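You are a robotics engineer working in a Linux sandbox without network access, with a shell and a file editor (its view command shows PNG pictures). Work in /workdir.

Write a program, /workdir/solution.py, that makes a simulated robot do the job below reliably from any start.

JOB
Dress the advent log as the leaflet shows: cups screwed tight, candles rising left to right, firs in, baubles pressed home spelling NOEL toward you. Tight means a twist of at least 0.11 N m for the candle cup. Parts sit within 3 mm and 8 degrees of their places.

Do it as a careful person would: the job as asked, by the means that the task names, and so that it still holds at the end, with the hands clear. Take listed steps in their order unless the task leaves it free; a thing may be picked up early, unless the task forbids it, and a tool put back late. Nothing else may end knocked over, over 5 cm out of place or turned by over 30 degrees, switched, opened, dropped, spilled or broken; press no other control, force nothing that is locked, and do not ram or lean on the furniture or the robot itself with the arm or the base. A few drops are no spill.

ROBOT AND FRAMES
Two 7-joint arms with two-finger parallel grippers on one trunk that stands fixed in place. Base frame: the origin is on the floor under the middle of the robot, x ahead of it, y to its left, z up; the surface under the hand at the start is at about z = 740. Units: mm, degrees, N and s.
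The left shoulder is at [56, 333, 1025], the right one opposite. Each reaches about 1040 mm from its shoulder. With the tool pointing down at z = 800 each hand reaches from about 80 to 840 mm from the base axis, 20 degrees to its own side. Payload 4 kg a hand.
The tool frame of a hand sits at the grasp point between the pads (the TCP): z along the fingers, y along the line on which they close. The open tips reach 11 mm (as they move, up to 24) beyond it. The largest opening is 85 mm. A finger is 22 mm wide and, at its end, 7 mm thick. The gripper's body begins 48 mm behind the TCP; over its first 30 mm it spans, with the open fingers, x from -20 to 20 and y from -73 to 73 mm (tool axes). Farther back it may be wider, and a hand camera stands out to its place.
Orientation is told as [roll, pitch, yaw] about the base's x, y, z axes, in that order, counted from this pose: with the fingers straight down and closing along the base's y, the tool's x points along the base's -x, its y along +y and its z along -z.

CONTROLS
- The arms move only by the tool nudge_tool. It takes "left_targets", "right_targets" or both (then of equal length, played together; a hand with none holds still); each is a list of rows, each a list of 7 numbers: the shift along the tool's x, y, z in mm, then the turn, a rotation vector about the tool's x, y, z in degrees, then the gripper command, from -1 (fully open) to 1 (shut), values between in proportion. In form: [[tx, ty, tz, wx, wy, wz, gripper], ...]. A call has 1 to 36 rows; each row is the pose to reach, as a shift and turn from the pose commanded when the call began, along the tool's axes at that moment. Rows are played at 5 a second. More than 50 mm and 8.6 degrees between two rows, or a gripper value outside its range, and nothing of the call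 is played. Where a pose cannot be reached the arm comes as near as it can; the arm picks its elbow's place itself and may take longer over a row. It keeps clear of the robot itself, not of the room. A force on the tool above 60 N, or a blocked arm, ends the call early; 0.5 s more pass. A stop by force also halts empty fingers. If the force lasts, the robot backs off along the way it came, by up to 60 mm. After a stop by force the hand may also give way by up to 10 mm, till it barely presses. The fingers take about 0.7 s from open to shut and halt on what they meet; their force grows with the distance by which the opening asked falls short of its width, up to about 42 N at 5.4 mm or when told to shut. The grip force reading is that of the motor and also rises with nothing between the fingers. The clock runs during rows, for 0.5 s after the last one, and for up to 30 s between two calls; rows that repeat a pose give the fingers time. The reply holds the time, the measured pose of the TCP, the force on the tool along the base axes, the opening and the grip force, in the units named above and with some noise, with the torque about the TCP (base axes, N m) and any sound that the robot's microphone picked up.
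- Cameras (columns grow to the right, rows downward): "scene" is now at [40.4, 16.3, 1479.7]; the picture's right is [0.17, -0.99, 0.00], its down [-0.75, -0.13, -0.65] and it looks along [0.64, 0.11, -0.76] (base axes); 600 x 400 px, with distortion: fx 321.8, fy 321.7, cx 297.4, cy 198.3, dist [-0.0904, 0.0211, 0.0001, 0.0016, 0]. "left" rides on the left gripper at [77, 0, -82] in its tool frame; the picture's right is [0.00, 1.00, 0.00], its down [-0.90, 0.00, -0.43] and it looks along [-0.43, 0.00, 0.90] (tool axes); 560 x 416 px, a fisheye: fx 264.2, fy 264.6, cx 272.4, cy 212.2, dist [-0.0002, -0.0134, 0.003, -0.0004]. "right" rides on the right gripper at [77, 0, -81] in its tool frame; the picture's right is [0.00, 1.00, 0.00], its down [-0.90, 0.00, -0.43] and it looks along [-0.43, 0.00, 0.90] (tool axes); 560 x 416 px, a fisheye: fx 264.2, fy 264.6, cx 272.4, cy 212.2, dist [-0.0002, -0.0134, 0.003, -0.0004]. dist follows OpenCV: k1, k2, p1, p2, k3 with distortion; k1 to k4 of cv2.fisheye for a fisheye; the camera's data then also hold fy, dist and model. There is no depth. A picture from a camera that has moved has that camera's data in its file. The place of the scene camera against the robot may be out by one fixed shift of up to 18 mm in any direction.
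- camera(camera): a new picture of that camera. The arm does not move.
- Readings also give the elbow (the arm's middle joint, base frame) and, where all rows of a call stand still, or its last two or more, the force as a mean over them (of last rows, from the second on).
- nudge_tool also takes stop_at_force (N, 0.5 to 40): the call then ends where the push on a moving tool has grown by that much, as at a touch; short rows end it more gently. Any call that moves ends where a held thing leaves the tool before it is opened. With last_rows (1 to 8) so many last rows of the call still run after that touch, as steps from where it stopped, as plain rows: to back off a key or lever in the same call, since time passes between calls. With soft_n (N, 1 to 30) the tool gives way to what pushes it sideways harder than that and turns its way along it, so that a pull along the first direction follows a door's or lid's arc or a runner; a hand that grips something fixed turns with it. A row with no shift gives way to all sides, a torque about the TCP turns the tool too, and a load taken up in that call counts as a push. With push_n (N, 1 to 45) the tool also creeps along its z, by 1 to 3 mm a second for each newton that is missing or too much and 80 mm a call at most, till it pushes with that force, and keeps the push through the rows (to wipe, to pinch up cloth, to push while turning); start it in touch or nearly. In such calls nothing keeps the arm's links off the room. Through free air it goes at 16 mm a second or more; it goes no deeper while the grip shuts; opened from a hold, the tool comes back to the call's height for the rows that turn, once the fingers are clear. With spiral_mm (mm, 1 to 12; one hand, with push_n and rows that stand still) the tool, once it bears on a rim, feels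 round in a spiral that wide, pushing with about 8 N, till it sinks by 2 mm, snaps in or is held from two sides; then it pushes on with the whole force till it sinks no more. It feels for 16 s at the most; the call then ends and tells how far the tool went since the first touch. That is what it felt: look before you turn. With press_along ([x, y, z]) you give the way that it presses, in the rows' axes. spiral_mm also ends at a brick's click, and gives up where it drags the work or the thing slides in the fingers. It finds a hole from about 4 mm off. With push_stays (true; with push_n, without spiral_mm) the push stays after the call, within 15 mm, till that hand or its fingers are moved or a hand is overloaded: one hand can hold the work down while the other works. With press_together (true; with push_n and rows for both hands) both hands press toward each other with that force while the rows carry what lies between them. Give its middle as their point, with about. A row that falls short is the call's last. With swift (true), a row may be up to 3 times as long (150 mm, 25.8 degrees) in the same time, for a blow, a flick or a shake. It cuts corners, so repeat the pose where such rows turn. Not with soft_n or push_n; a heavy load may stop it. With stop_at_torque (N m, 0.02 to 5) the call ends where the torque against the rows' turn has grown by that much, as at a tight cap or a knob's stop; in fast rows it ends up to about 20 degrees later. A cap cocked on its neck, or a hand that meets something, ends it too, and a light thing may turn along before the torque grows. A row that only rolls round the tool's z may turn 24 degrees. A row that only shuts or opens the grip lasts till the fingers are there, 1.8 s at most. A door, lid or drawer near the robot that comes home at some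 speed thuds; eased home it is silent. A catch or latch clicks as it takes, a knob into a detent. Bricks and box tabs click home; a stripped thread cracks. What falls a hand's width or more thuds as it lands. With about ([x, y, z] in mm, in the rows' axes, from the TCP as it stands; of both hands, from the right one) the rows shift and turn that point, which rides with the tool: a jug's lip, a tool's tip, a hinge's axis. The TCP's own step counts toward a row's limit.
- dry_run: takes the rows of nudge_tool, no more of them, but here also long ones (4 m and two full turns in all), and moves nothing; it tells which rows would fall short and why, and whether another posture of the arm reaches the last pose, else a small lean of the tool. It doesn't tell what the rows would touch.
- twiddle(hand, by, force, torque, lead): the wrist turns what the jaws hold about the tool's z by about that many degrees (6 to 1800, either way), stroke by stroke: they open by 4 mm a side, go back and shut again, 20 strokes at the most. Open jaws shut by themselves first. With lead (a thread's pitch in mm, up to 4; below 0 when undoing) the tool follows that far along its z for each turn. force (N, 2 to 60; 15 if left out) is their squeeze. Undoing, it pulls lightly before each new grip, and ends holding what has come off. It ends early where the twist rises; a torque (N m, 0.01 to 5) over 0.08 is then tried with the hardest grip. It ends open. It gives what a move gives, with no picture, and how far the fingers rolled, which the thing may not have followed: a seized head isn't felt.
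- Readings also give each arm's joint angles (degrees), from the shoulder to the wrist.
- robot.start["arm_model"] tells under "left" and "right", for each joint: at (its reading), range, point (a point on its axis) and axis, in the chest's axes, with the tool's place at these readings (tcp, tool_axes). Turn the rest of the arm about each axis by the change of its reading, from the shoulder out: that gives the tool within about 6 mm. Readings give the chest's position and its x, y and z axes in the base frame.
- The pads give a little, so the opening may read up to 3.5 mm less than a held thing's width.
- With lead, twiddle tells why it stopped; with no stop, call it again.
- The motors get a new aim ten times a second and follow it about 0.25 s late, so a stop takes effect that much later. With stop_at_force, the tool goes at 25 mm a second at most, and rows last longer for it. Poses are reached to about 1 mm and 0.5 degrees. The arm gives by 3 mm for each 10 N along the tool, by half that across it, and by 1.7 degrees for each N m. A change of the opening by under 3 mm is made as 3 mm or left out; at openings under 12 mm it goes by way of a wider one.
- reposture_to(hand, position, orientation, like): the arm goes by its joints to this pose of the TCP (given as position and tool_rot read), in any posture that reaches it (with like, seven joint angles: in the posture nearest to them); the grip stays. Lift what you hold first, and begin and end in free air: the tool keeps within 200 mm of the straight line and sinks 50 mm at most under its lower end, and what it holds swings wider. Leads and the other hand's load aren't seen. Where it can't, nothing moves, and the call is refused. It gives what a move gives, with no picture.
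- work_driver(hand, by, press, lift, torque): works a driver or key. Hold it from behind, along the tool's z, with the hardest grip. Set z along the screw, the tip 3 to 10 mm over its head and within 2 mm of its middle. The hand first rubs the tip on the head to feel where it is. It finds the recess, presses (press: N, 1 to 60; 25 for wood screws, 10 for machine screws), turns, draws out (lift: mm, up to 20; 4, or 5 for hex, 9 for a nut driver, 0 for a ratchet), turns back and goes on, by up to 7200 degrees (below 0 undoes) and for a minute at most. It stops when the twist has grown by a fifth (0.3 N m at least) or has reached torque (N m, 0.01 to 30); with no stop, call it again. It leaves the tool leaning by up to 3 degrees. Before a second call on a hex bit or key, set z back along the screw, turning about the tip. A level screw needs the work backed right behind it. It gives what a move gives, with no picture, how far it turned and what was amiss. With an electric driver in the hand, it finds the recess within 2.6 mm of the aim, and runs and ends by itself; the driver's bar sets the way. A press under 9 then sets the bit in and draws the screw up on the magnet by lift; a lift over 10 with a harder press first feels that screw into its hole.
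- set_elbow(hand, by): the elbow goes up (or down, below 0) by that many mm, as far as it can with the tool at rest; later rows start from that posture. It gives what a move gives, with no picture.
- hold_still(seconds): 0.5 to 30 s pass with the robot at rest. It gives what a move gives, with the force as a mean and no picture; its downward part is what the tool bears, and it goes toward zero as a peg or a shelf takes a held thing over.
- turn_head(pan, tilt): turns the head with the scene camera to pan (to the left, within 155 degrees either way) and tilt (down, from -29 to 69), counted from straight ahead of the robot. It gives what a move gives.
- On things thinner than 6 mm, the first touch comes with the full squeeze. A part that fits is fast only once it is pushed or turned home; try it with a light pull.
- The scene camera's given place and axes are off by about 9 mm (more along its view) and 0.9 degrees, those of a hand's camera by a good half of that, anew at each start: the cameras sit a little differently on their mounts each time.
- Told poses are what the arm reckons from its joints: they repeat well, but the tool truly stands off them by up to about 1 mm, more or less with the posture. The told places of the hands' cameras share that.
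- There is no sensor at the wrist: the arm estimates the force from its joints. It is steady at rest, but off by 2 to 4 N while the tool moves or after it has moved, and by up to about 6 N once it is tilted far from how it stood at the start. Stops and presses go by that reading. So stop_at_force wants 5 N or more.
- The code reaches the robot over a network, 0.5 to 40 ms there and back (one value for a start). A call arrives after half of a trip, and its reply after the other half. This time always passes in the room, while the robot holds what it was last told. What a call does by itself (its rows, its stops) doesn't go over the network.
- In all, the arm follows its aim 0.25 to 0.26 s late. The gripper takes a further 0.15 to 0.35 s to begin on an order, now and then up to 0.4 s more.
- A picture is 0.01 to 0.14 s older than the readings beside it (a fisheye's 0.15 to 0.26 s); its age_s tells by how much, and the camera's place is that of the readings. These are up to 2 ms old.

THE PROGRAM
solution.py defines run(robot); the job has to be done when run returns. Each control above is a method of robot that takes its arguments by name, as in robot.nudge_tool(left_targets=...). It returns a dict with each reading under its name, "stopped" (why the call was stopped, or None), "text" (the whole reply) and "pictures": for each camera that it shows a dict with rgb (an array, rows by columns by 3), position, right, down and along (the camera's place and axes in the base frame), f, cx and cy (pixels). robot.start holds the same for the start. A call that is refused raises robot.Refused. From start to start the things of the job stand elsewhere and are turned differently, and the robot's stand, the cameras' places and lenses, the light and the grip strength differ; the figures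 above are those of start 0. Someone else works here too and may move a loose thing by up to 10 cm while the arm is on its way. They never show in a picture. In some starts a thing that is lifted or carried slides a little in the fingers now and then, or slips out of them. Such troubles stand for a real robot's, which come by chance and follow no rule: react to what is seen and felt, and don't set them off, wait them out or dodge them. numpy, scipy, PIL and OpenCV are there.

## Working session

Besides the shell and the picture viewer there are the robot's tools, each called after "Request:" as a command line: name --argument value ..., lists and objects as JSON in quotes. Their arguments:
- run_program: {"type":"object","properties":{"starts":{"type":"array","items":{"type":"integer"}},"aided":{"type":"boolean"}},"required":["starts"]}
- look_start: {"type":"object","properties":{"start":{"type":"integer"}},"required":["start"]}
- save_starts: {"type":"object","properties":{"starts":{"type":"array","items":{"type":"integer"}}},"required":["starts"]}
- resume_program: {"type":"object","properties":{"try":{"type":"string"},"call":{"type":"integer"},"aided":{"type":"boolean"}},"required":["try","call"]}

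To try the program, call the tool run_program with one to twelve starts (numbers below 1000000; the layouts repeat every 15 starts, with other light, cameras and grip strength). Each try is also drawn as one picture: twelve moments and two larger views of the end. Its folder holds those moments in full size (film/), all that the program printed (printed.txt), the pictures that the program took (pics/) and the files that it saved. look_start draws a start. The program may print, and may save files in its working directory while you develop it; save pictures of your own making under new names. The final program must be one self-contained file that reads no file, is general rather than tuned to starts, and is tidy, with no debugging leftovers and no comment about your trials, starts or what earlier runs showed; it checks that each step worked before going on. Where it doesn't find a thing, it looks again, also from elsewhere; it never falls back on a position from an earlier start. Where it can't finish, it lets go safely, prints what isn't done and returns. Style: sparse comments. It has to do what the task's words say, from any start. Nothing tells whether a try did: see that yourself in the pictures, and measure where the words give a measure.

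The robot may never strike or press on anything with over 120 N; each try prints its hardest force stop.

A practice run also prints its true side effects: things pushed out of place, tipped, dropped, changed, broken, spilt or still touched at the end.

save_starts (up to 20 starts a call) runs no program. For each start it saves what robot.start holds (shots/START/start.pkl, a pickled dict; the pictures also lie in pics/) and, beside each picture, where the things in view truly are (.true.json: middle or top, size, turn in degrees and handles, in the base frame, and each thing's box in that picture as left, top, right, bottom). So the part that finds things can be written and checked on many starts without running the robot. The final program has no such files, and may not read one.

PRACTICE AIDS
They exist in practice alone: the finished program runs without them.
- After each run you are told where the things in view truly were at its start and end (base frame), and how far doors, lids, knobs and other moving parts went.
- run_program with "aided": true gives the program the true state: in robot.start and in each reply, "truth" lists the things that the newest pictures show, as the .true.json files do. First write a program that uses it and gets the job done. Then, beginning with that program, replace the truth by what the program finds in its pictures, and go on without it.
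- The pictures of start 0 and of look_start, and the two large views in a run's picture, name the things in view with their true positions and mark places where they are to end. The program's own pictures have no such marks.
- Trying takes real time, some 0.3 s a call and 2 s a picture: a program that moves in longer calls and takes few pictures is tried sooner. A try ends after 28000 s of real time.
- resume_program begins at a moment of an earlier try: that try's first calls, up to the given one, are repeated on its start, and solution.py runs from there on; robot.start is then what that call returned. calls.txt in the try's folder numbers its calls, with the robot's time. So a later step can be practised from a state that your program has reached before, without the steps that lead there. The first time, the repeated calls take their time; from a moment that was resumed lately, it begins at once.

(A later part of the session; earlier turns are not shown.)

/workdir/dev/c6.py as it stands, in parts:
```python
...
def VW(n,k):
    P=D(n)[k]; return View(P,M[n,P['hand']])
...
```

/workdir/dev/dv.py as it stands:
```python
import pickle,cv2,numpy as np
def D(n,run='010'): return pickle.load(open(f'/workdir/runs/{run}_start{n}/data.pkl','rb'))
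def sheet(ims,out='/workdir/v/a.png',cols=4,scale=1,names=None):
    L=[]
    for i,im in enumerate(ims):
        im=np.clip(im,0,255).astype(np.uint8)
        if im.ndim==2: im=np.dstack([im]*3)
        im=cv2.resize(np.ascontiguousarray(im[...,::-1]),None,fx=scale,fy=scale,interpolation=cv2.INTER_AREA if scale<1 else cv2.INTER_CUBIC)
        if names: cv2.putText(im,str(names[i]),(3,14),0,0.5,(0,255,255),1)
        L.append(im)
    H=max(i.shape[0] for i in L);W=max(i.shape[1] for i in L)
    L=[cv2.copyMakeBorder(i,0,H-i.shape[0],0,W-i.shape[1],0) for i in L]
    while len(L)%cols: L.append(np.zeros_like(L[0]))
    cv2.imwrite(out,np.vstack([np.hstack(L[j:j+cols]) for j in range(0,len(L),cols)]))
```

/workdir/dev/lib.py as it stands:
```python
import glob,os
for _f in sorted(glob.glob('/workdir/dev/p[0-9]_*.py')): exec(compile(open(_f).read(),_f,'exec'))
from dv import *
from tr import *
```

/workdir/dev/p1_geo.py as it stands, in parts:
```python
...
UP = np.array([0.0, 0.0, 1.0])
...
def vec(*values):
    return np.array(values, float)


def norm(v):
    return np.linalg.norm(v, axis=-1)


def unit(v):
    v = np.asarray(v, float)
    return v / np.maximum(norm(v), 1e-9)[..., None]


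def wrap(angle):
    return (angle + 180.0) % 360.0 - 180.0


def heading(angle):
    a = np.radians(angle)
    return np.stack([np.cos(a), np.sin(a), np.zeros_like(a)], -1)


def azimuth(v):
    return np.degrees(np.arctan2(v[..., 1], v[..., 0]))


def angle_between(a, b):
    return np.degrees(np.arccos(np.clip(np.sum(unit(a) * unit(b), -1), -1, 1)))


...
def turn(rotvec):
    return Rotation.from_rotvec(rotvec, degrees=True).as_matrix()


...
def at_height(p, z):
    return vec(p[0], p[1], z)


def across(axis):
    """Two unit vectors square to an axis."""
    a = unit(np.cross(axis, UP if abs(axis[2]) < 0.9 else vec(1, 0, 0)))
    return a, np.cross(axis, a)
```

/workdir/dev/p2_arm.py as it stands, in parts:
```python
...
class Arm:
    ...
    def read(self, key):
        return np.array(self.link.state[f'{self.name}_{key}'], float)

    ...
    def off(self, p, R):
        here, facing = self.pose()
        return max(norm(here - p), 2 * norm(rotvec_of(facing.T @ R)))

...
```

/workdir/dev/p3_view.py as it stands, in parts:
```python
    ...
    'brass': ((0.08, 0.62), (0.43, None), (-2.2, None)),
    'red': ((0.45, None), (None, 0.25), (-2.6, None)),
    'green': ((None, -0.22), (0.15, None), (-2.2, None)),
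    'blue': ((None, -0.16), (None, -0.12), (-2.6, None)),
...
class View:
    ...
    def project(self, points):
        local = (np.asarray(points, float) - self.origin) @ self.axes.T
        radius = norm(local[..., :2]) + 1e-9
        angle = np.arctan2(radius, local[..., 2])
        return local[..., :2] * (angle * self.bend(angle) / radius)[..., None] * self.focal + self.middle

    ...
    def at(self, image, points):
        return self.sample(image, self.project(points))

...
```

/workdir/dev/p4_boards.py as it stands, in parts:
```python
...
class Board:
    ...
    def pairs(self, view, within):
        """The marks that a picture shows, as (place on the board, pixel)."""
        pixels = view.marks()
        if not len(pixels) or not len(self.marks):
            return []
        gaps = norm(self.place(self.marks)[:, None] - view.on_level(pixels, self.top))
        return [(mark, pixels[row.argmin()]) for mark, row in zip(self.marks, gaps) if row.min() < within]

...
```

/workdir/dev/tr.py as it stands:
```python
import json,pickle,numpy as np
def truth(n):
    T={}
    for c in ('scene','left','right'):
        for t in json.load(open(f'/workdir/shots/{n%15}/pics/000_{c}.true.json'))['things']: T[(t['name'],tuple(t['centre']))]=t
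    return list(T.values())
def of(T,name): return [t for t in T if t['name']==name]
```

View /workdir/v/a.png

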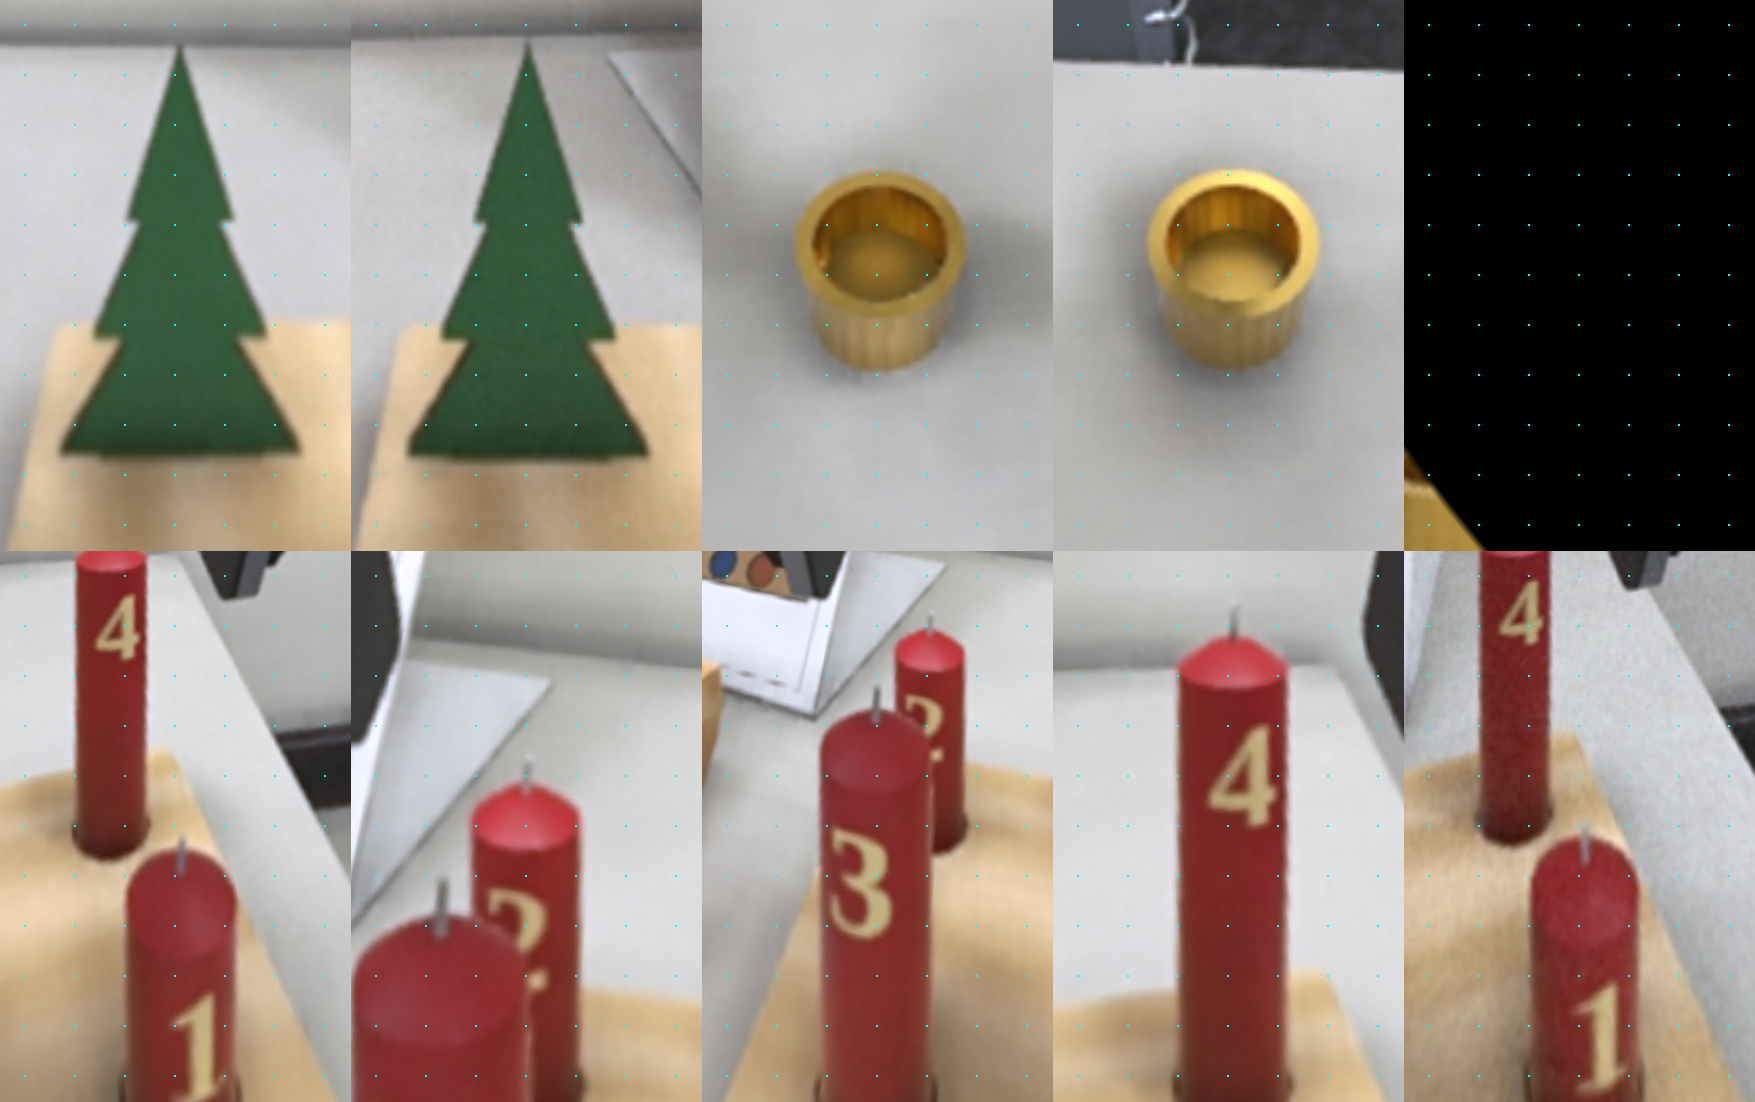

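```bash
cd /workdir/dev; cat > p5_things.py <<'E'


# ---------------------------------------------------------------- parts

def turned(*profile):
    """Convex pieces of a solid of revolution, from its (height, radius) pairs."""
    ring = heading(np.arange(0.0, 360.0, 15.0))
    return [np.vstack([ring * r + UP * z for z, r in pair]) for pair in zip(profile, profile[1:])]


def slab(bottom, low_width, top, top_width):
    return np.array([(x, side * width / 2, z) for x in (-2, 2) for side in (-1, 1)
                     for z, width in ((bottom, low_width), (top, top_width))], float)


def stance(axis, front):
    front = unit(front - (front @ axis) * axis)
    return np.column_stack([front, np.cross(axis, front), axis])


class Thing:
    """A part. Its own origin is at its foot, its z runs up along it and its x out of its front."""
    name, tint, pieces, length, width = '', '', (), 0.0, 0.0

    def __init__(self, foot, R=None):
        self.foot, self.R = np.array(foot, float), turn([0, 0, 180]) if R is None else R
        self.match = self.cover = 0.0

    @property
    def axis(self):
        return self.R[:, 2]

    @property
    def front(self):
        return self.R[:, 0]

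    @property
    def tilt(self):
        return angle_between(self.axis, UP)

    @property
    def middle(self):
        return self.point(self.length / 2)

    def point(self, height):
        return self.foot + height * self.axis

    def solids(self):
        return [self.foot + piece @ self.R.T for piece in self.pieces]

    def body(self):
        return np.vstack(self.solids())

    def rotate(self, rotation, pivot):
        self.foot, self.R = pivot + rotation @ (self.foot - pivot), rotation @ self.R

    def evidence(self, view):
        """Pixels that speak for the part, and those that speak against it."""
        own = view.tint(self.tint)
        return own, (1 - own) * np.maximum(view.tint('table'), view.tint('wood') * (view.light > -0.33))

    def fit(self, views, shifts=(20, 20, 0), turns=(0, 0, 0), axes=np.eye(3), pivot=None, hidden=(), blurs=(3, 1.2)):
        """Moves the part till its outline lies on the pictures; shifts and turns tell how far it may be off."""
        foot, R = self.foot, self.R
        pivot = foot if pivot is None else pivot
        spread = vec(*shifts, *turns)
        free = np.flatnonzero(spread)
        windows = [w for w in (Window(view, self, hidden) for view in views) if w.shape]
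        state = np.zeros(6)

        def misses(values, blur):
            self.foot, self.R = foot, R
            self.rotate(turn(axes @ values[3:]), pivot)
            self.foot = self.foot + axes @ values[:3]
            return np.concatenate([w.misses(self, blur) for w in windows] + [values[free] / spread[free]])

        for blur in blurs if len(free) else ():
            now = misses(state, blur)
            for _ in range(6):
                probes = np.diag([0.6] * 3 + [1.5] * 3)[free]
                slope = np.array([misses(state + d, blur) - misses(state - d, blur) for d in probes])
                step = np.linalg.lstsq(slope.T / 2, -now, rcond=None)[0] @ probes
                tries = [(misses(state + share * step, blur), share) for share in (0.5, 1, 2)]
                then, share = min(tries, key=lambda t: t[0] @ t[0])
                if then @ then > 0.997 * (now @ now):
                    break
                now, state = then, state + share * step
        misses(state, 1)
        right, wrong, area = np.sum([w.tally(self) for w in windows] + [np.zeros(3)], 0)
        self.match, self.cover = right / (right + wrong + 1e-6), right / (area + 1e-6)
        return self


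class Window:
    """The piece of a picture around a part."""
    ZOOM = 4

    def __init__(self, view, thing, hidden):
        pixels = view.project(thing.body())
        self.view = view
        self.low = np.clip(pixels.min(0) - 18, 0, view.size).astype(int)
        high = np.clip(pixels.max(0) + 18, 0, view.size).astype(int)
        self.shape = tuple(high - self.low)[::-1] if (high - self.low).min() > 20 else None
        if self.shape:
            shown = 1 - cv2.dilate(self.draw([s for other in hidden for s in other]), np.ones((3, 3)))
            self.own, self.bare = (e[self.low[1]:high[1], self.low[0]:high[0]] * shown for e in thing.evidence(view))

    def draw(self, solids):
        canvas = np.zeros(np.multiply(self.shape, self.ZOOM), np.uint8)
        for solid in solids:
            corners = ((self.view.project(solid) - self.low + 0.5) * self.ZOOM - 0.5) * 16
            cv2.fillConvexPoly(canvas, cv2.convexHull(np.round(corners).astype(np.int32)), 255, cv2.LINE_8, 4)
        return cv2.resize(canvas, self.shape[::-1], interpolation=cv2.INTER_AREA).astype(np.float32) / 255

    def misses(self, thing, blur):
        mask = self.draw(thing.solids())
        return 2 * cv2.GaussianBlur(mask * self.bare - (1 - mask) * self.own, (0, 0), blur).ravel()

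    def tally(self, thing):
        mask = self.draw(thing.solids())
        ring = cv2.dilate(mask, np.ones((13, 13))) - mask
        return (mask * self.own).sum(), (mask * self.bare + ring * self.own).sum(), mask.sum()


class Cup(Thing):
    name, tint, length, width = 'cup', 'brass', 28.0, 30.0
    pieces = turned((0, 15), (28, 15))

    def evidence(self, view):
        own = np.maximum(view.tint('brass'), view.tint('wood') * (view.light < -0.36))
        return own, (1 - own) * super().evidence(view)[1]


class Candle(Thing):
    name, tint, width = 'candle', 'red', 22.0
    LENGTHS = (62.0, 77.0, 92.0, 107.0)

    def __init__(self, foot, R=None, length=62.0, sunk=0.0):
        super().__init__(foot, R)
        self.length = length
        self.pieces = turned(*[(z, 11) for z in np.linspace(sunk, length - 14, 4)], (length - 8, 2))


class Fir(Thing):
    name, tint, length, width = 'fir', 'green', 92.0, 4.0
    crown = [slab(12, 48, 35, 23), slab(35, 34.5, 58.5, 16.5), slab(58.5, 21.5, 92, 0.5)]
    pieces = crown + [slab(0, 30, 12, 30)]


class Bauble(Thing):
    name, tint, length, width = 'bauble', 'brass', 67.0, 45.0
    RADIUS, STEM = 22.5, 44.5
    COLOURS = {'N': 'red', 'O': 'champagne', 'E': 'blue', 'L': 'copper'}
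    pieces = turned((0, 2.0), (14, 2.5)) + turned((14, 7.3), (23, 7.3))
    ball = np.vstack(turned(*[(44.5 - 22.5 * np.cos(a), 22.5 * np.sin(a)) for a in np.linspace(0, np.pi, 11)]))

    def __init__(self, centre, letter, R=None):
        super().__init__(centre, R)
        self.letter, self.foot = letter, self.foot - self.STEM * self.axis

    @property
    def middle(self):
        return self.point(self.STEM)

    def body(self):
        return np.vstack(self.solids() + [self.sphere()])

    def sphere(self):
        return self.foot + self.ball @ self.R.T

    def circle(self, view, search=7.0):
        """The ball's middle by its outline in one picture, and the share of the outline that shows."""
        centre = self.middle
        a, b = across(unit(centre - view.origin))
        distance = norm(centre - view.origin)
        radius = self.RADIUS * distance / np.sqrt(distance ** 2 - self.RADIUS ** 2)
        around = heading(np.arange(0.0, 360.0, 5.0))[:, :2]
        steps = np.arange(-2 * search - 3, 2 * search + 3, 0.25)
        points = centre + (radius + steps)[:, None, None] * (around @ np.array([a, b]))
        colours = np.dstack([view.at(image, points) for image in (view.light, 2.5 * view.warm, 2.5 * view.yellow)])
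        edge = np.tanh(norm(ndimage.gaussian_filter1d(colours, 1.5 * distance / 150, 0, order=1)) * distance / 6)
        shifts = np.arange(-search, search + 0.1, 0.5)
        tries = np.array(list(itertools.product(shifts, shifts, np.arange(-1.5, 1.6, 0.5))))
        basis = np.column_stack([around, np.ones(len(around))])
        rim, columns = tries @ basis.T, np.arange(len(around))
        rows = np.round((rim - steps[0]) / 0.25).astype(int)
        outside = edge[np.minimum(rows + 10, len(steps) - 1), columns]
        best = (edge[rows, columns] - 0.4 * outside).mean(1).argmax()
        near = np.clip(rows[best] + np.arange(-5, 6)[:, None], 0, len(steps) - 1)
        weight = edge[near, columns] ** 3 + 1e-6
        found, strength = np.average(steps[near], 0, weight), edge[near, columns].max(0)
        fit = least_squares(lambda x: (basis @ x - found) * strength, tries[best], loss='soft_l1', f_scale=0.25).x
        seen = centre + fit[0] * a + fit[1] * b
        share = np.mean((abs(basis @ fit - found) < 0.6) & (strength > 0.35))
        return view.origin + (seen - view.origin) * radius / (radius + fit[2]), share

    def fit_ball(self, views, spread=(20, 20, 0.3), search=7.0):
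        rows, targets, shares = [np.diag(1 / vec(*spread))], [self.middle / spread], []
        for view in views:
            centre, share = self.circle(view, search)
            shares.append(share)
            if share > 0.35:
                along, scale = unit(centre - view.origin), norm(centre - view.origin) / 150
                rows.append(np.array([*across(along), along / 8 / scale]) * share / (0.5 * scale))
                targets.append(rows[-1] @ centre)
        self.foot = np.linalg.lstsq(np.vstack(rows), np.concatenate(targets), rcond=None)[0] - self.STEM * self.axis
        self.roundness = max(shares)
        return self

    def fit_pin(self, views, turns=(15, 15, 0), axes=None):
        return self.fit(views, (0, 0, 0), turns, self.R if axes is None else axes, self.middle, [[self.sphere()]], (2, 1))

    def find_pin(self, views):
        """Tries the ways in which a bauble can lie, and keeps the one that the pictures bear out."""
        centre, best = self.middle, (-np.inf, None)
        for tilt, yaw in itertools.product((62, 82, 102), range(0, 360, 6)):
            R = turn([0, 0, yaw]) @ turn([0, -tilt, 0]) @ turn([0, 0, -90])
            points = centre - np.linspace(25, 43, 7)[:, None] * R[:, 2]
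            score = 0.0
            for view in views:
                clear = norm(np.cross(unit(points - view.origin), centre - view.origin)) > self.RADIUS + 1
                own, bare = (view.at(e, points) for e in self.evidence(view))
                score += (clear * (own - 0.7 * bare)).sum() / norm(centre - view.origin)
            best = max(best, (score, R), key=lambda b: b[0])
        self.rotate(best[1] @ self.R.T, centre)
        return self.fit_pin(views)
E
cat > c7.py <<'E'
from lib import *
from c6 import VW
import time
np.set_printoptions(precision=1,suppress=True,linewidth=170)
rng=np.random.default_rng(0)
def overlay(V,th,z=3,pad=25):
    px=V.project(th.body()); lo=np.clip(px.min(0)-pad,0,V.size).astype(int); hi=np.clip(px.max(0)+pad,0,V.size).astype(int)
    im=np.ascontiguousarray(np.clip(np.exp(V.logs[lo[1]:hi[1],lo[0]:hi[0]])*190,0,255).astype(np.uint8))
    z=min(z,300/max(im.shape[:2])); im=cv2.resize(im,None,fx=z,fy=z,interpolation=cv2.INTER_CUBIC)
    for s in th.solids()+([th.sphere()] if isinstance(th,Bauble) else []):
        h=cv2.convexHull(np.round((((V.project(s)-lo+.5)*z-.5)*16)).astype(np.int32)); cv2.polylines(im,[h],True,(0,255,255),1,cv2.LINE_AA,4)
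    return im[::-1,::-1]
if __name__=='__main__':
  ims=[]
  for n in (16,19,20,28):
    d=D(n); T=d['T']; t0=time.time()
    for i in (0,1):
        c=vec(*of(T,'candle cup')[i]['centre']); V=VW(n,f'cup{i}')
        th=Cup(at_height(c+rng.normal(0,4,3),740)).fit([V]); print(n,'cup',(th.foot-c)[:2],'%.2f %.2f'%(th.match,th.cover),end='; ')
    if n in(16,28): ims.append(overlay(V,th))
    for t in of(T,'flat fir'):
        c=vec(*t['centre']); vs=[VW(n,'fir'),VW(n,'rack')]
        th=Fir(at_height(c+rng.normal(0,3,3),748),turn([0,0,t['yaw']-90+3])); th.pieces=Fir.crown; th.fit(vs,turns=(0,0,5)); print('fir',(th.foot-c)[:2],round(wrap(azimuth(th.front)-t['yaw']+90),1),'%.2f %.2f'%(th.match,th.cover),end='; ')
    if n in(16,28): ims.append(overlay(vs[0],th))
    print()
    vs=[VW(n,'crack'),VW(n,'crack2')]; C=of(T,'advent candle')
    cs=[Candle(at_height(vec(*t['centre'])+rng.normal(0,2,3),744),None,t['size'][2],12) for t in C]
    for _ in range(2):
      for th in cs: th.fit(vs,(5,5,0),hidden=[o.solids() for o in cs if o is not th])
    for th,t in zip(cs,C): print('   candle',(th.foot-t['centre'])[:2],'%.2f %.2f'%(th.match,th.cover),end='')
    if n in(16,28): ims.append(overlay(vs[1],cs[2]))
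    print()
    for i,t in enumerate(of(T,'letter bauble')):
        tl=t['tilt']; pin=heading(t['yaw']+(180 if tl>90 else 0))*np.sin(np.radians(tl))-UP*np.cos(np.radians(tl)); c=vec(*t['centre'])-11*pin
        vs=[VW(n,k) for k in d if k.startswith(f'bau{i}')]
        th=Bauble(at_height(c+rng.normal(0,2,3),790.5 if tl<5 else 762.5),'N'); cir=[th.circle(v) for v in vs]; th.fit_ball(vs)
        print('   ball',th.middle-c,*['%s %.2f'%(x-c,s) for x,s in cir],end='')
        if tl>5:
            th.find_pin(vs); print(' tilt',tl,round(th.tilt,1),'az',round(wrap(azimuth(-th.axis)-azimuth(pin)),1),'%.2f %.2f'%(th.match,th.cover),end='')
        print()
        if n in(16,28): ims+=[overlay(v,th) for v in vs]
    print('  t',round(time.time()-t0,1))
  sheet(ims,cols=7,scale=0.9)
E
python3 c7.py
```

```text
16 cup [-0.4 -0.5] 0.96 0.96; 16 cup [-0.7  0. ] 0.98 0.92; fir [-1.6 -0.9] 0.6 0.96 0.80; fir [-0.9 -1.1] 2.0 0.98 0.78; 
   candle [ 0.3 -0.7] 0.91 0.73   candle [3. 1.] 0.94 0.52   candle [-0.2  0.4] 0.92 0.67   candle [ 2.5 -0.7] 0.93 0.80
   ball [-0.3 -0.3  0.5] [ 1.8 -0.4 -1.4] 1.00
   ball [-0.2 -0.6  0.2] [ 1.3 -0.6 -4.2] 0.99 [ 0.1  0.  -3.7] 1.00 tilt 62 59.7 az 0.8 0.96 0.41
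   ball [-8.2  2.4 -0. ] [ -1.8   2.8 -15. ] 0.61 [-9.   4.  -0.7] 0.60 tilt 103 78.0 az -14.2 0.48 0.39
   ball [ 0.7 -0.5  0.3] [ 2.7 -1.  -5.1] 1.00 [ 1.3  0.7 -4.9] 1.00 tilt 62 59.5 az 0.5 0.93 0.47
  t 1.4
19 cup [1.1 1. ] 0.95 0.97; 19 cup [0.7 0.1] 0.97 0.93; fir [-1.9  0.6] -0.2 0.97 0.83; fir [-0.4  0.2] 2.9 0.98 0.79; 
   candle [ 2.4 -0.7] 0.93 0.72   candle [ 4.5 -1.1] 0.96 0.54   candle [2.2 0.6] 0.94 0.69   candle [ 5.6 -3.7] 0.94 0.76
   ball [-0.6  0.6  0.5] [ 2.1  0.7 -2.1] 1.00
   ball [-1.2  0.4  0.3] [ 0.9  0.8 -3.9] 1.00 [-1.4  0.3 -1.3] 1.00 tilt 62 62.5 az 0.3 0.97 0.35
   ball [0.9 0.6 0.5] [ 2.8  0.6 -1.3] 1.00
   ball [-0.3  0.6  0.3] [ 3.3  0.1 -6.5] 1.00 [-0.1 -0.4 -6.8] 1.00 tilt 62 62.5 az 0.6 0.98 0.50
  t 1.0
20 cup [ 0.4 -1.3] 0.94 0.96; 20 cup [-0.1 -0.8] 0.97 0.94; fir [-2.7 -1. ] 0.4 0.96 0.82; fir [-1.5 -1. ] 2.7 0.98 0.77; 
   candle [ 2.3 -1.2] 0.92 0.75   candle [2.5 0.3] 0.96 0.51   candle [ 1.1 -0.5] 0.93 0.65   candle [ 3.5 -0.6] 0.94 0.82
   ball [ 0.4 -0.7  0.5] [ 1.3 -0.8 -0.4] 1.00
   ball [ 0.9 -0.3  0.3] [ 2.2 -0.  -3.5] 1.00 [ 0.9 -0.7 -3.3] 1.00 tilt 62 62.8 az 0.8 0.98 0.42
   ball [-0.5 -1.7 -0.4] [ 0.  -1.3 -2.5] 1.00 [-0.6 -1.8 -7.5] 1.00 tilt 91 90.4 az 6.4 0.78 0.68
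   ball [ 0.9 -1.   0.3] [ 2.7 -1.8 -3.8] 1.00 [ 1.  -1.5 -4.6] 1.00 tilt 62 60.8 az 0.1 0.94 0.51
  t 1.3
28 cup [-0.9  0.3] 0.95 0.96; 28 cup [-0.1  1.4] 0.96 0.95; fir [-1.8 -0.1] -0.1 0.97 0.82; fir [-1.7 -0.1] 1.6 0.98 0.77; 
   candle [ 0.7 -0.2] 0.93 0.74   candle [2.6 0.6] 0.94 0.58   candle [0.8 0.8] 0.93 0.72   candle [ 4.2 -1. ] 0.94 0.77
   ball [0.7 0.5 0.5] [ 3.4  0.3 -2. ] 1.00
   ball [-0.4  0.2 -0.5] [ 0.3  0.8 -3.1] 0.97 [-0.3  0.1 -4.2] 0.99 tilt 101 100.5 az -0.2 0.74 0.60
   ball [-0.2  0.6  0.3] [ 3.8  3.8 -6.9] 0.97 [-1.5  1.4 -8.7] 1.00 tilt 62 60.2 az 0.6 0.93 0.35
   ball [-1.7  0.5 -0.4] [-0.7  0.9 -3.1] 1.00 [-1.4  0.4 -8.5] 1.00 tilt 101 101.1 az -6.5 0.80 0.70
  t 1.2
```

View /workdir/v/a.png

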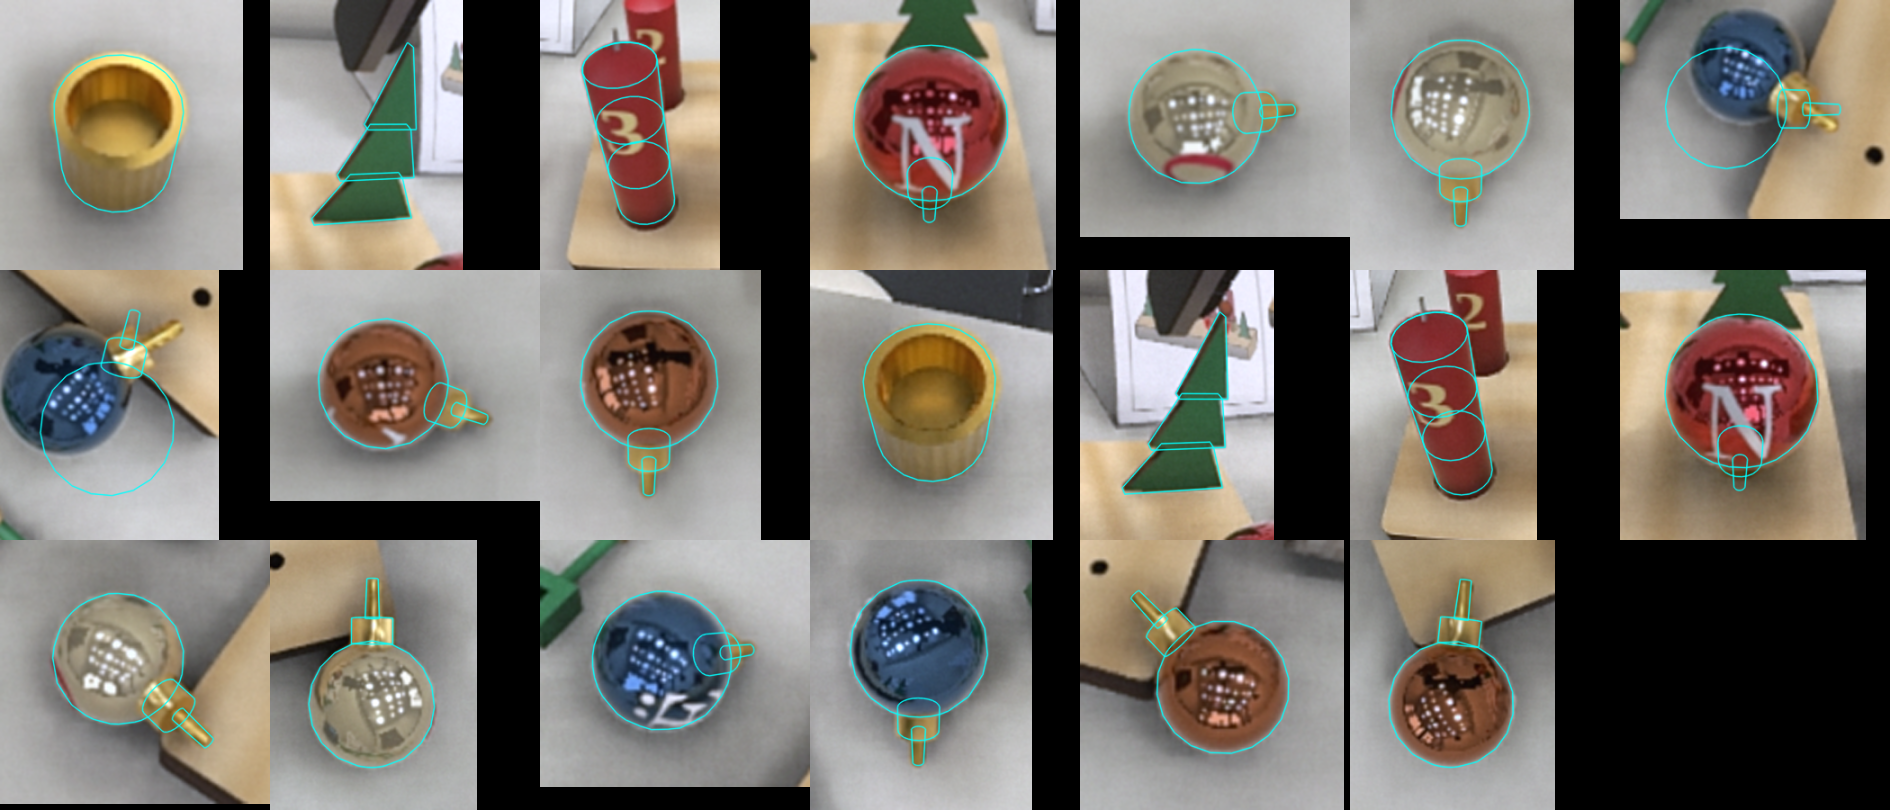

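```bash
cd /workdir/dev; python3 - <<'E'
s=open('p3_view.py').read()
s=s.replace("'red': ((0.45, None), (None, 0.25)","'red': ((0.36, None), (None, 0.27)").replace("'green': ((None, -0.22), (0.15, None)","'green': ((None, -0.14), (0.1, None)")
open('p3_view.py','w').write(s)
s=open('p5_things.py').read()
s=s.replace("radius = self.RADIUS * distance / np.sqrt(distance ** 2 - self.RADIUS ** 2)","radius = (self.RADIUS - 0.5) * distance / np.sqrt(distance ** 2 - self.RADIUS ** 2)")
s=s.replace("turned(*[(z, 11) for z in np.linspace(sunk, length - 14, 4)], (length - 8, 2))","turned(*[(z, 10.7) for z in np.linspace(sunk, length - 14, 4)], (length - 8, 2))")
open('p5_things.py','w').write(s)
E
python3 c7.py | grep -v ball
cat > c8.py <<'E'
from lib import *
from c6 import VW
ims=[]
def unwrap(V,th,img):
    lon,h=np.meshgrid(np.radians(np.arange(-70,70.1,.5)),np.arange(20,-20.1,-.2))
    r=np.sqrt(22.5**2-h*h); X=th.middle+np.dstack([r*np.cos(lon),r*np.sin(lon),h])@th.R.T
    return V.at(img,X)
for n in (16,19,20,28):
    d=D(n); T=d['T']
    for i,t in enumerate(of(T,'letter bauble')):
        if t['tilt']<5:
            V=VW(n,f'bau{i}s'); th=Bauble(at_height(t['centre'],790.5),'N',turn([0,0,t['yaw']-90])).fit_ball([V]); im=unwrap(V,th,np.exp(V.logs)*190); im[:,140]=(0,255,255); im[100,::4]=(0,255,255); ims.append(im)
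for n,k,i in((16,'bau1a',1),(16,'bau3a',3),(28,'bau2a',2),(16,'sv_right',1),(16,'cal_left0',3)):
    t=of(D(n)['T'],'letter bauble')[i]; R=turn([0,0,t['yaw']])@turn([0,-62,0])@turn([0,0,-90]); V=VW(n,k)
    th=Bauble(at_height(vec(*t['centre'])+11*R[:,2],762.5),'N',R).fit_ball([V]); im=unwrap(V,th,np.exp(V.logs)*190); im[:,140]=(0,255,255); im[100,::4]=(0,255,255); ims.append(im)
for n in (16,19):
  V=VW(n,'crack2')
  for t in of(D(n)['T'],'advent candle'):
    th=Candle(at_height(t['centre'],744),turn([0,0,t['yaw']-90]),t['size'][2],12)
    lon,h=np.meshgrid(np.radians(np.arange(-90,90.1,.75)),np.arange(-10,-60,-.25)); X=th.foot+np.dstack([11*np.cos(lon),11*np.sin(lon),th.length+h])@th.R.T
    im=V.at(np.exp(V.logs)*190,X); im[:,120]=(0,255,255); im[::40,::4]=(0,255,255); ims.append(im)
sheet(ims,cols=5,scale=1.1)
E
python3 c8.py
```

```text
16 cup [-0.4 -0.5] 0.96 0.96; 16 cup [-0.7  0. ] 0.98 0.92; fir [-1.5 -0.9] 0.7 0.96 0.84; fir [-0.9 -1.2] 1.7 0.98 0.82; 
   candle [ 0.3 -0.9] 0.89 0.80   candle [2.8 1. ] 0.92 0.58   candle [-0.6  0.2] 0.91 0.73   candle [ 2.1 -0.9] 0.91 0.86
  t 1.2
19 cup [1.1 1. ] 0.95 0.97; 19 cup [0.7 0.1] 0.97 0.93; fir [-2.1  0.6] 0.3 0.97 0.86; fir [-0.6  0.3] 1.8 0.98 0.82; 
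   candle [ 2.4 -0.9] 0.90 0.79   candle [ 4.7 -1.1] 0.93 0.60   candle [2.4 0.6] 0.92 0.75   candle [ 5.3 -3.3] 0.91 0.81
  t 0.9
20 cup [ 0.4 -1.3] 0.94 0.96; 20 cup [-0.1 -0.8] 0.97 0.94; fir [-2.5 -0.9] 0.1 0.96 0.86; fir [-1.7 -1. ] 2.1 0.98 0.81; 
   candle [ 2.4 -1.3] 0.90 0.83   candle [2.6 0.4] 0.94 0.57   candle [ 1.1 -0.4] 0.91 0.71   candle [ 3.5 -0.7] 0.92 0.88
  t 1.0
28 cup [-0.9  0.3] 0.95 0.96; 28 cup [-0.1  1.4] 0.96 0.95; fir [-1.9 -0.1] 0.1 0.97 0.86; fir [-1.7 -0.1] 1.7 0.98 0.81; 
   candle [ 1.  -0.3] 0.91 0.81   candle [2.7 0.5] 0.92 0.65   candle [0.9 0.9] 0.92 0.79   candle [ 3.8 -1. ] 0.92 0.83
  t 1.1
```

View /workdir/v/a.png

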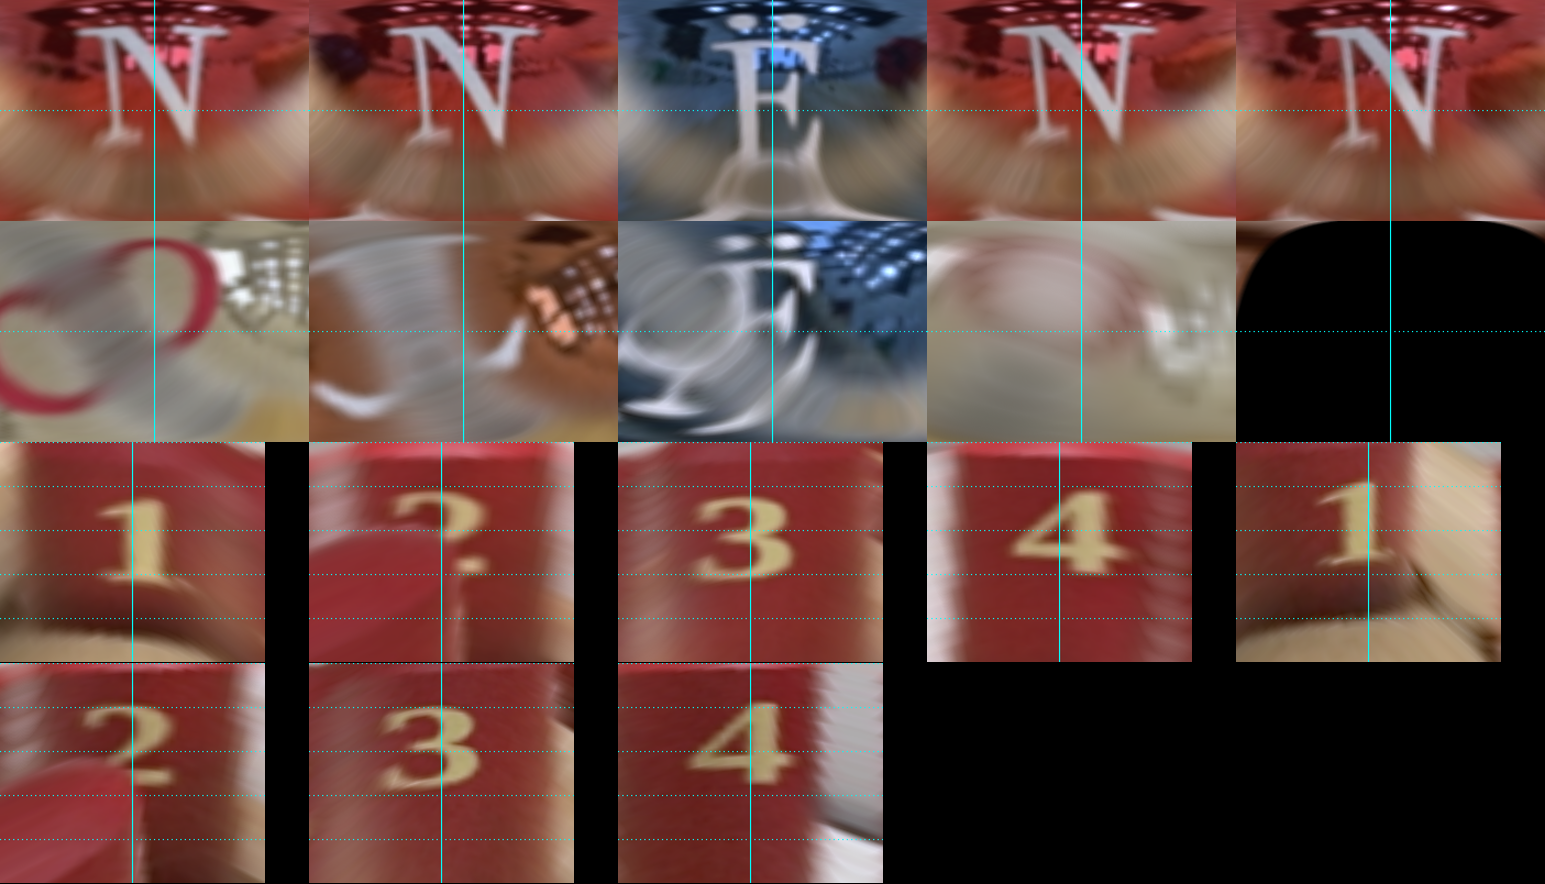

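```bash
cd /workdir/dev; cat > c9.py <<'E'
from lib import *
from c6 import VW
np.set_printoptions(precision=1,suppress=True,linewidth=170)
DD={n:(D(n)['T'],[VW(n,'crack'),VW(n,'crack2')],[VW(n,'fir'),VW(n,'rack')],[VW(n,k) for k in ('sv_right','cal_right0','cal_right4')]) for n in (16,19,20,28)}
for sh,ap,r,sunk in ((14,8,10.7,12),(13,7,10.7,12),(12,7,10.7,12),(12,6,11,12),(13,7,11,13),(13,7,11,14)):
    E=[]
    for n,(T,vs,_,ex) in DD.items():
        C=of(T,'advent candle'); cs=[Candle(at_height(vec(*t['centre']),744),None,t['size'][2],12) for t in C]
        for c in cs: c.pieces=turned(*[(z,r) for z in np.linspace(sunk,c.length-sh,4)],(c.length-ap,2))
        for th in cs: th.fit(vs,(5,5,0),hidden=[o.solids() for o in cs if o is not th])
        E.append([np.r_[(th.foot-t['centre'])[:2],100*th.match] for th,t in zip(cs,C)])
    print(sh,ap,r,sunk,np.mean(E,0).ravel(),np.std(E,0)[:,:2].ravel())
for dz in (0,-1,-2):
    E=[]
    for n,(T,_,vs,_) in DD.items():
      for t in of(T,'flat fir'):
        c=vec(*t['centre']); th=Fir(at_height(c,748+dz),turn([0,0,t['yaw']-90])); th.pieces=Fir.crown; th.fit(vs); E.append(np.r_[(th.foot-c)[:2],100*th.match])
    print(dz,np.mean(E,0),np.std(E,0))
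E
python3 c9.py
```

```text
14 8 10.7 12 [ 1.4 -0.9 90.3  3.1  0.2 92.4  0.9  0.3 91.6  3.7 -1.5 91.7] [1.  0.3 1.  0.8 1.  0.5 1.1 1.1]
13 7 10.7 12 [ 0.8 -0.6 91.7  2.   0.1 94.1  0.3  0.2 92.8  2.4 -1.1 93.2] [1.  0.4 0.9 0.5 0.9 0.5 1.  0.6]
12 7 10.7 12 [ 0.1 -0.3 92.5  1.2  0.1 94.9 -0.5 -0.1 93.6  1.8 -0.9 93.8] [1.1 0.6 0.9 0.4 0.9 0.7 0.8 0.4]
12 6 11 12 [-0.2 -0.2 93.   0.6  0.  95.9 -0.4 -0.1 94.   1.  -0.5 94.9] [1.2 0.6 0.7 0.4 0.9 0.7 0.9 0.3]
13 7 11 13 [ 0.5 -0.5 92.3  1.6  0.1 94.9 -0.   0.1 93.3  2.  -1.  94. ] [1.1 0.5 0.8 0.5 0.9 0.6 1.1 0.7]
13 7 11 14 [ 0.4 -0.4 91.5  1.3 -0.  94.3 -0.3 -0.  92.9  1.6 -0.9 93.7] [1.  0.5 0.9 0.4 1.  0.7 1.3 0.6]
0 [-1.7 -0.4 97.2] [0.5 0.6 0.6]
-1 [-0.5 -0.6 97.5] [0.4 0.7 0.5]
-2 [ 0.6 -0.9 97.2] [0.5 0.9 0.8]
```

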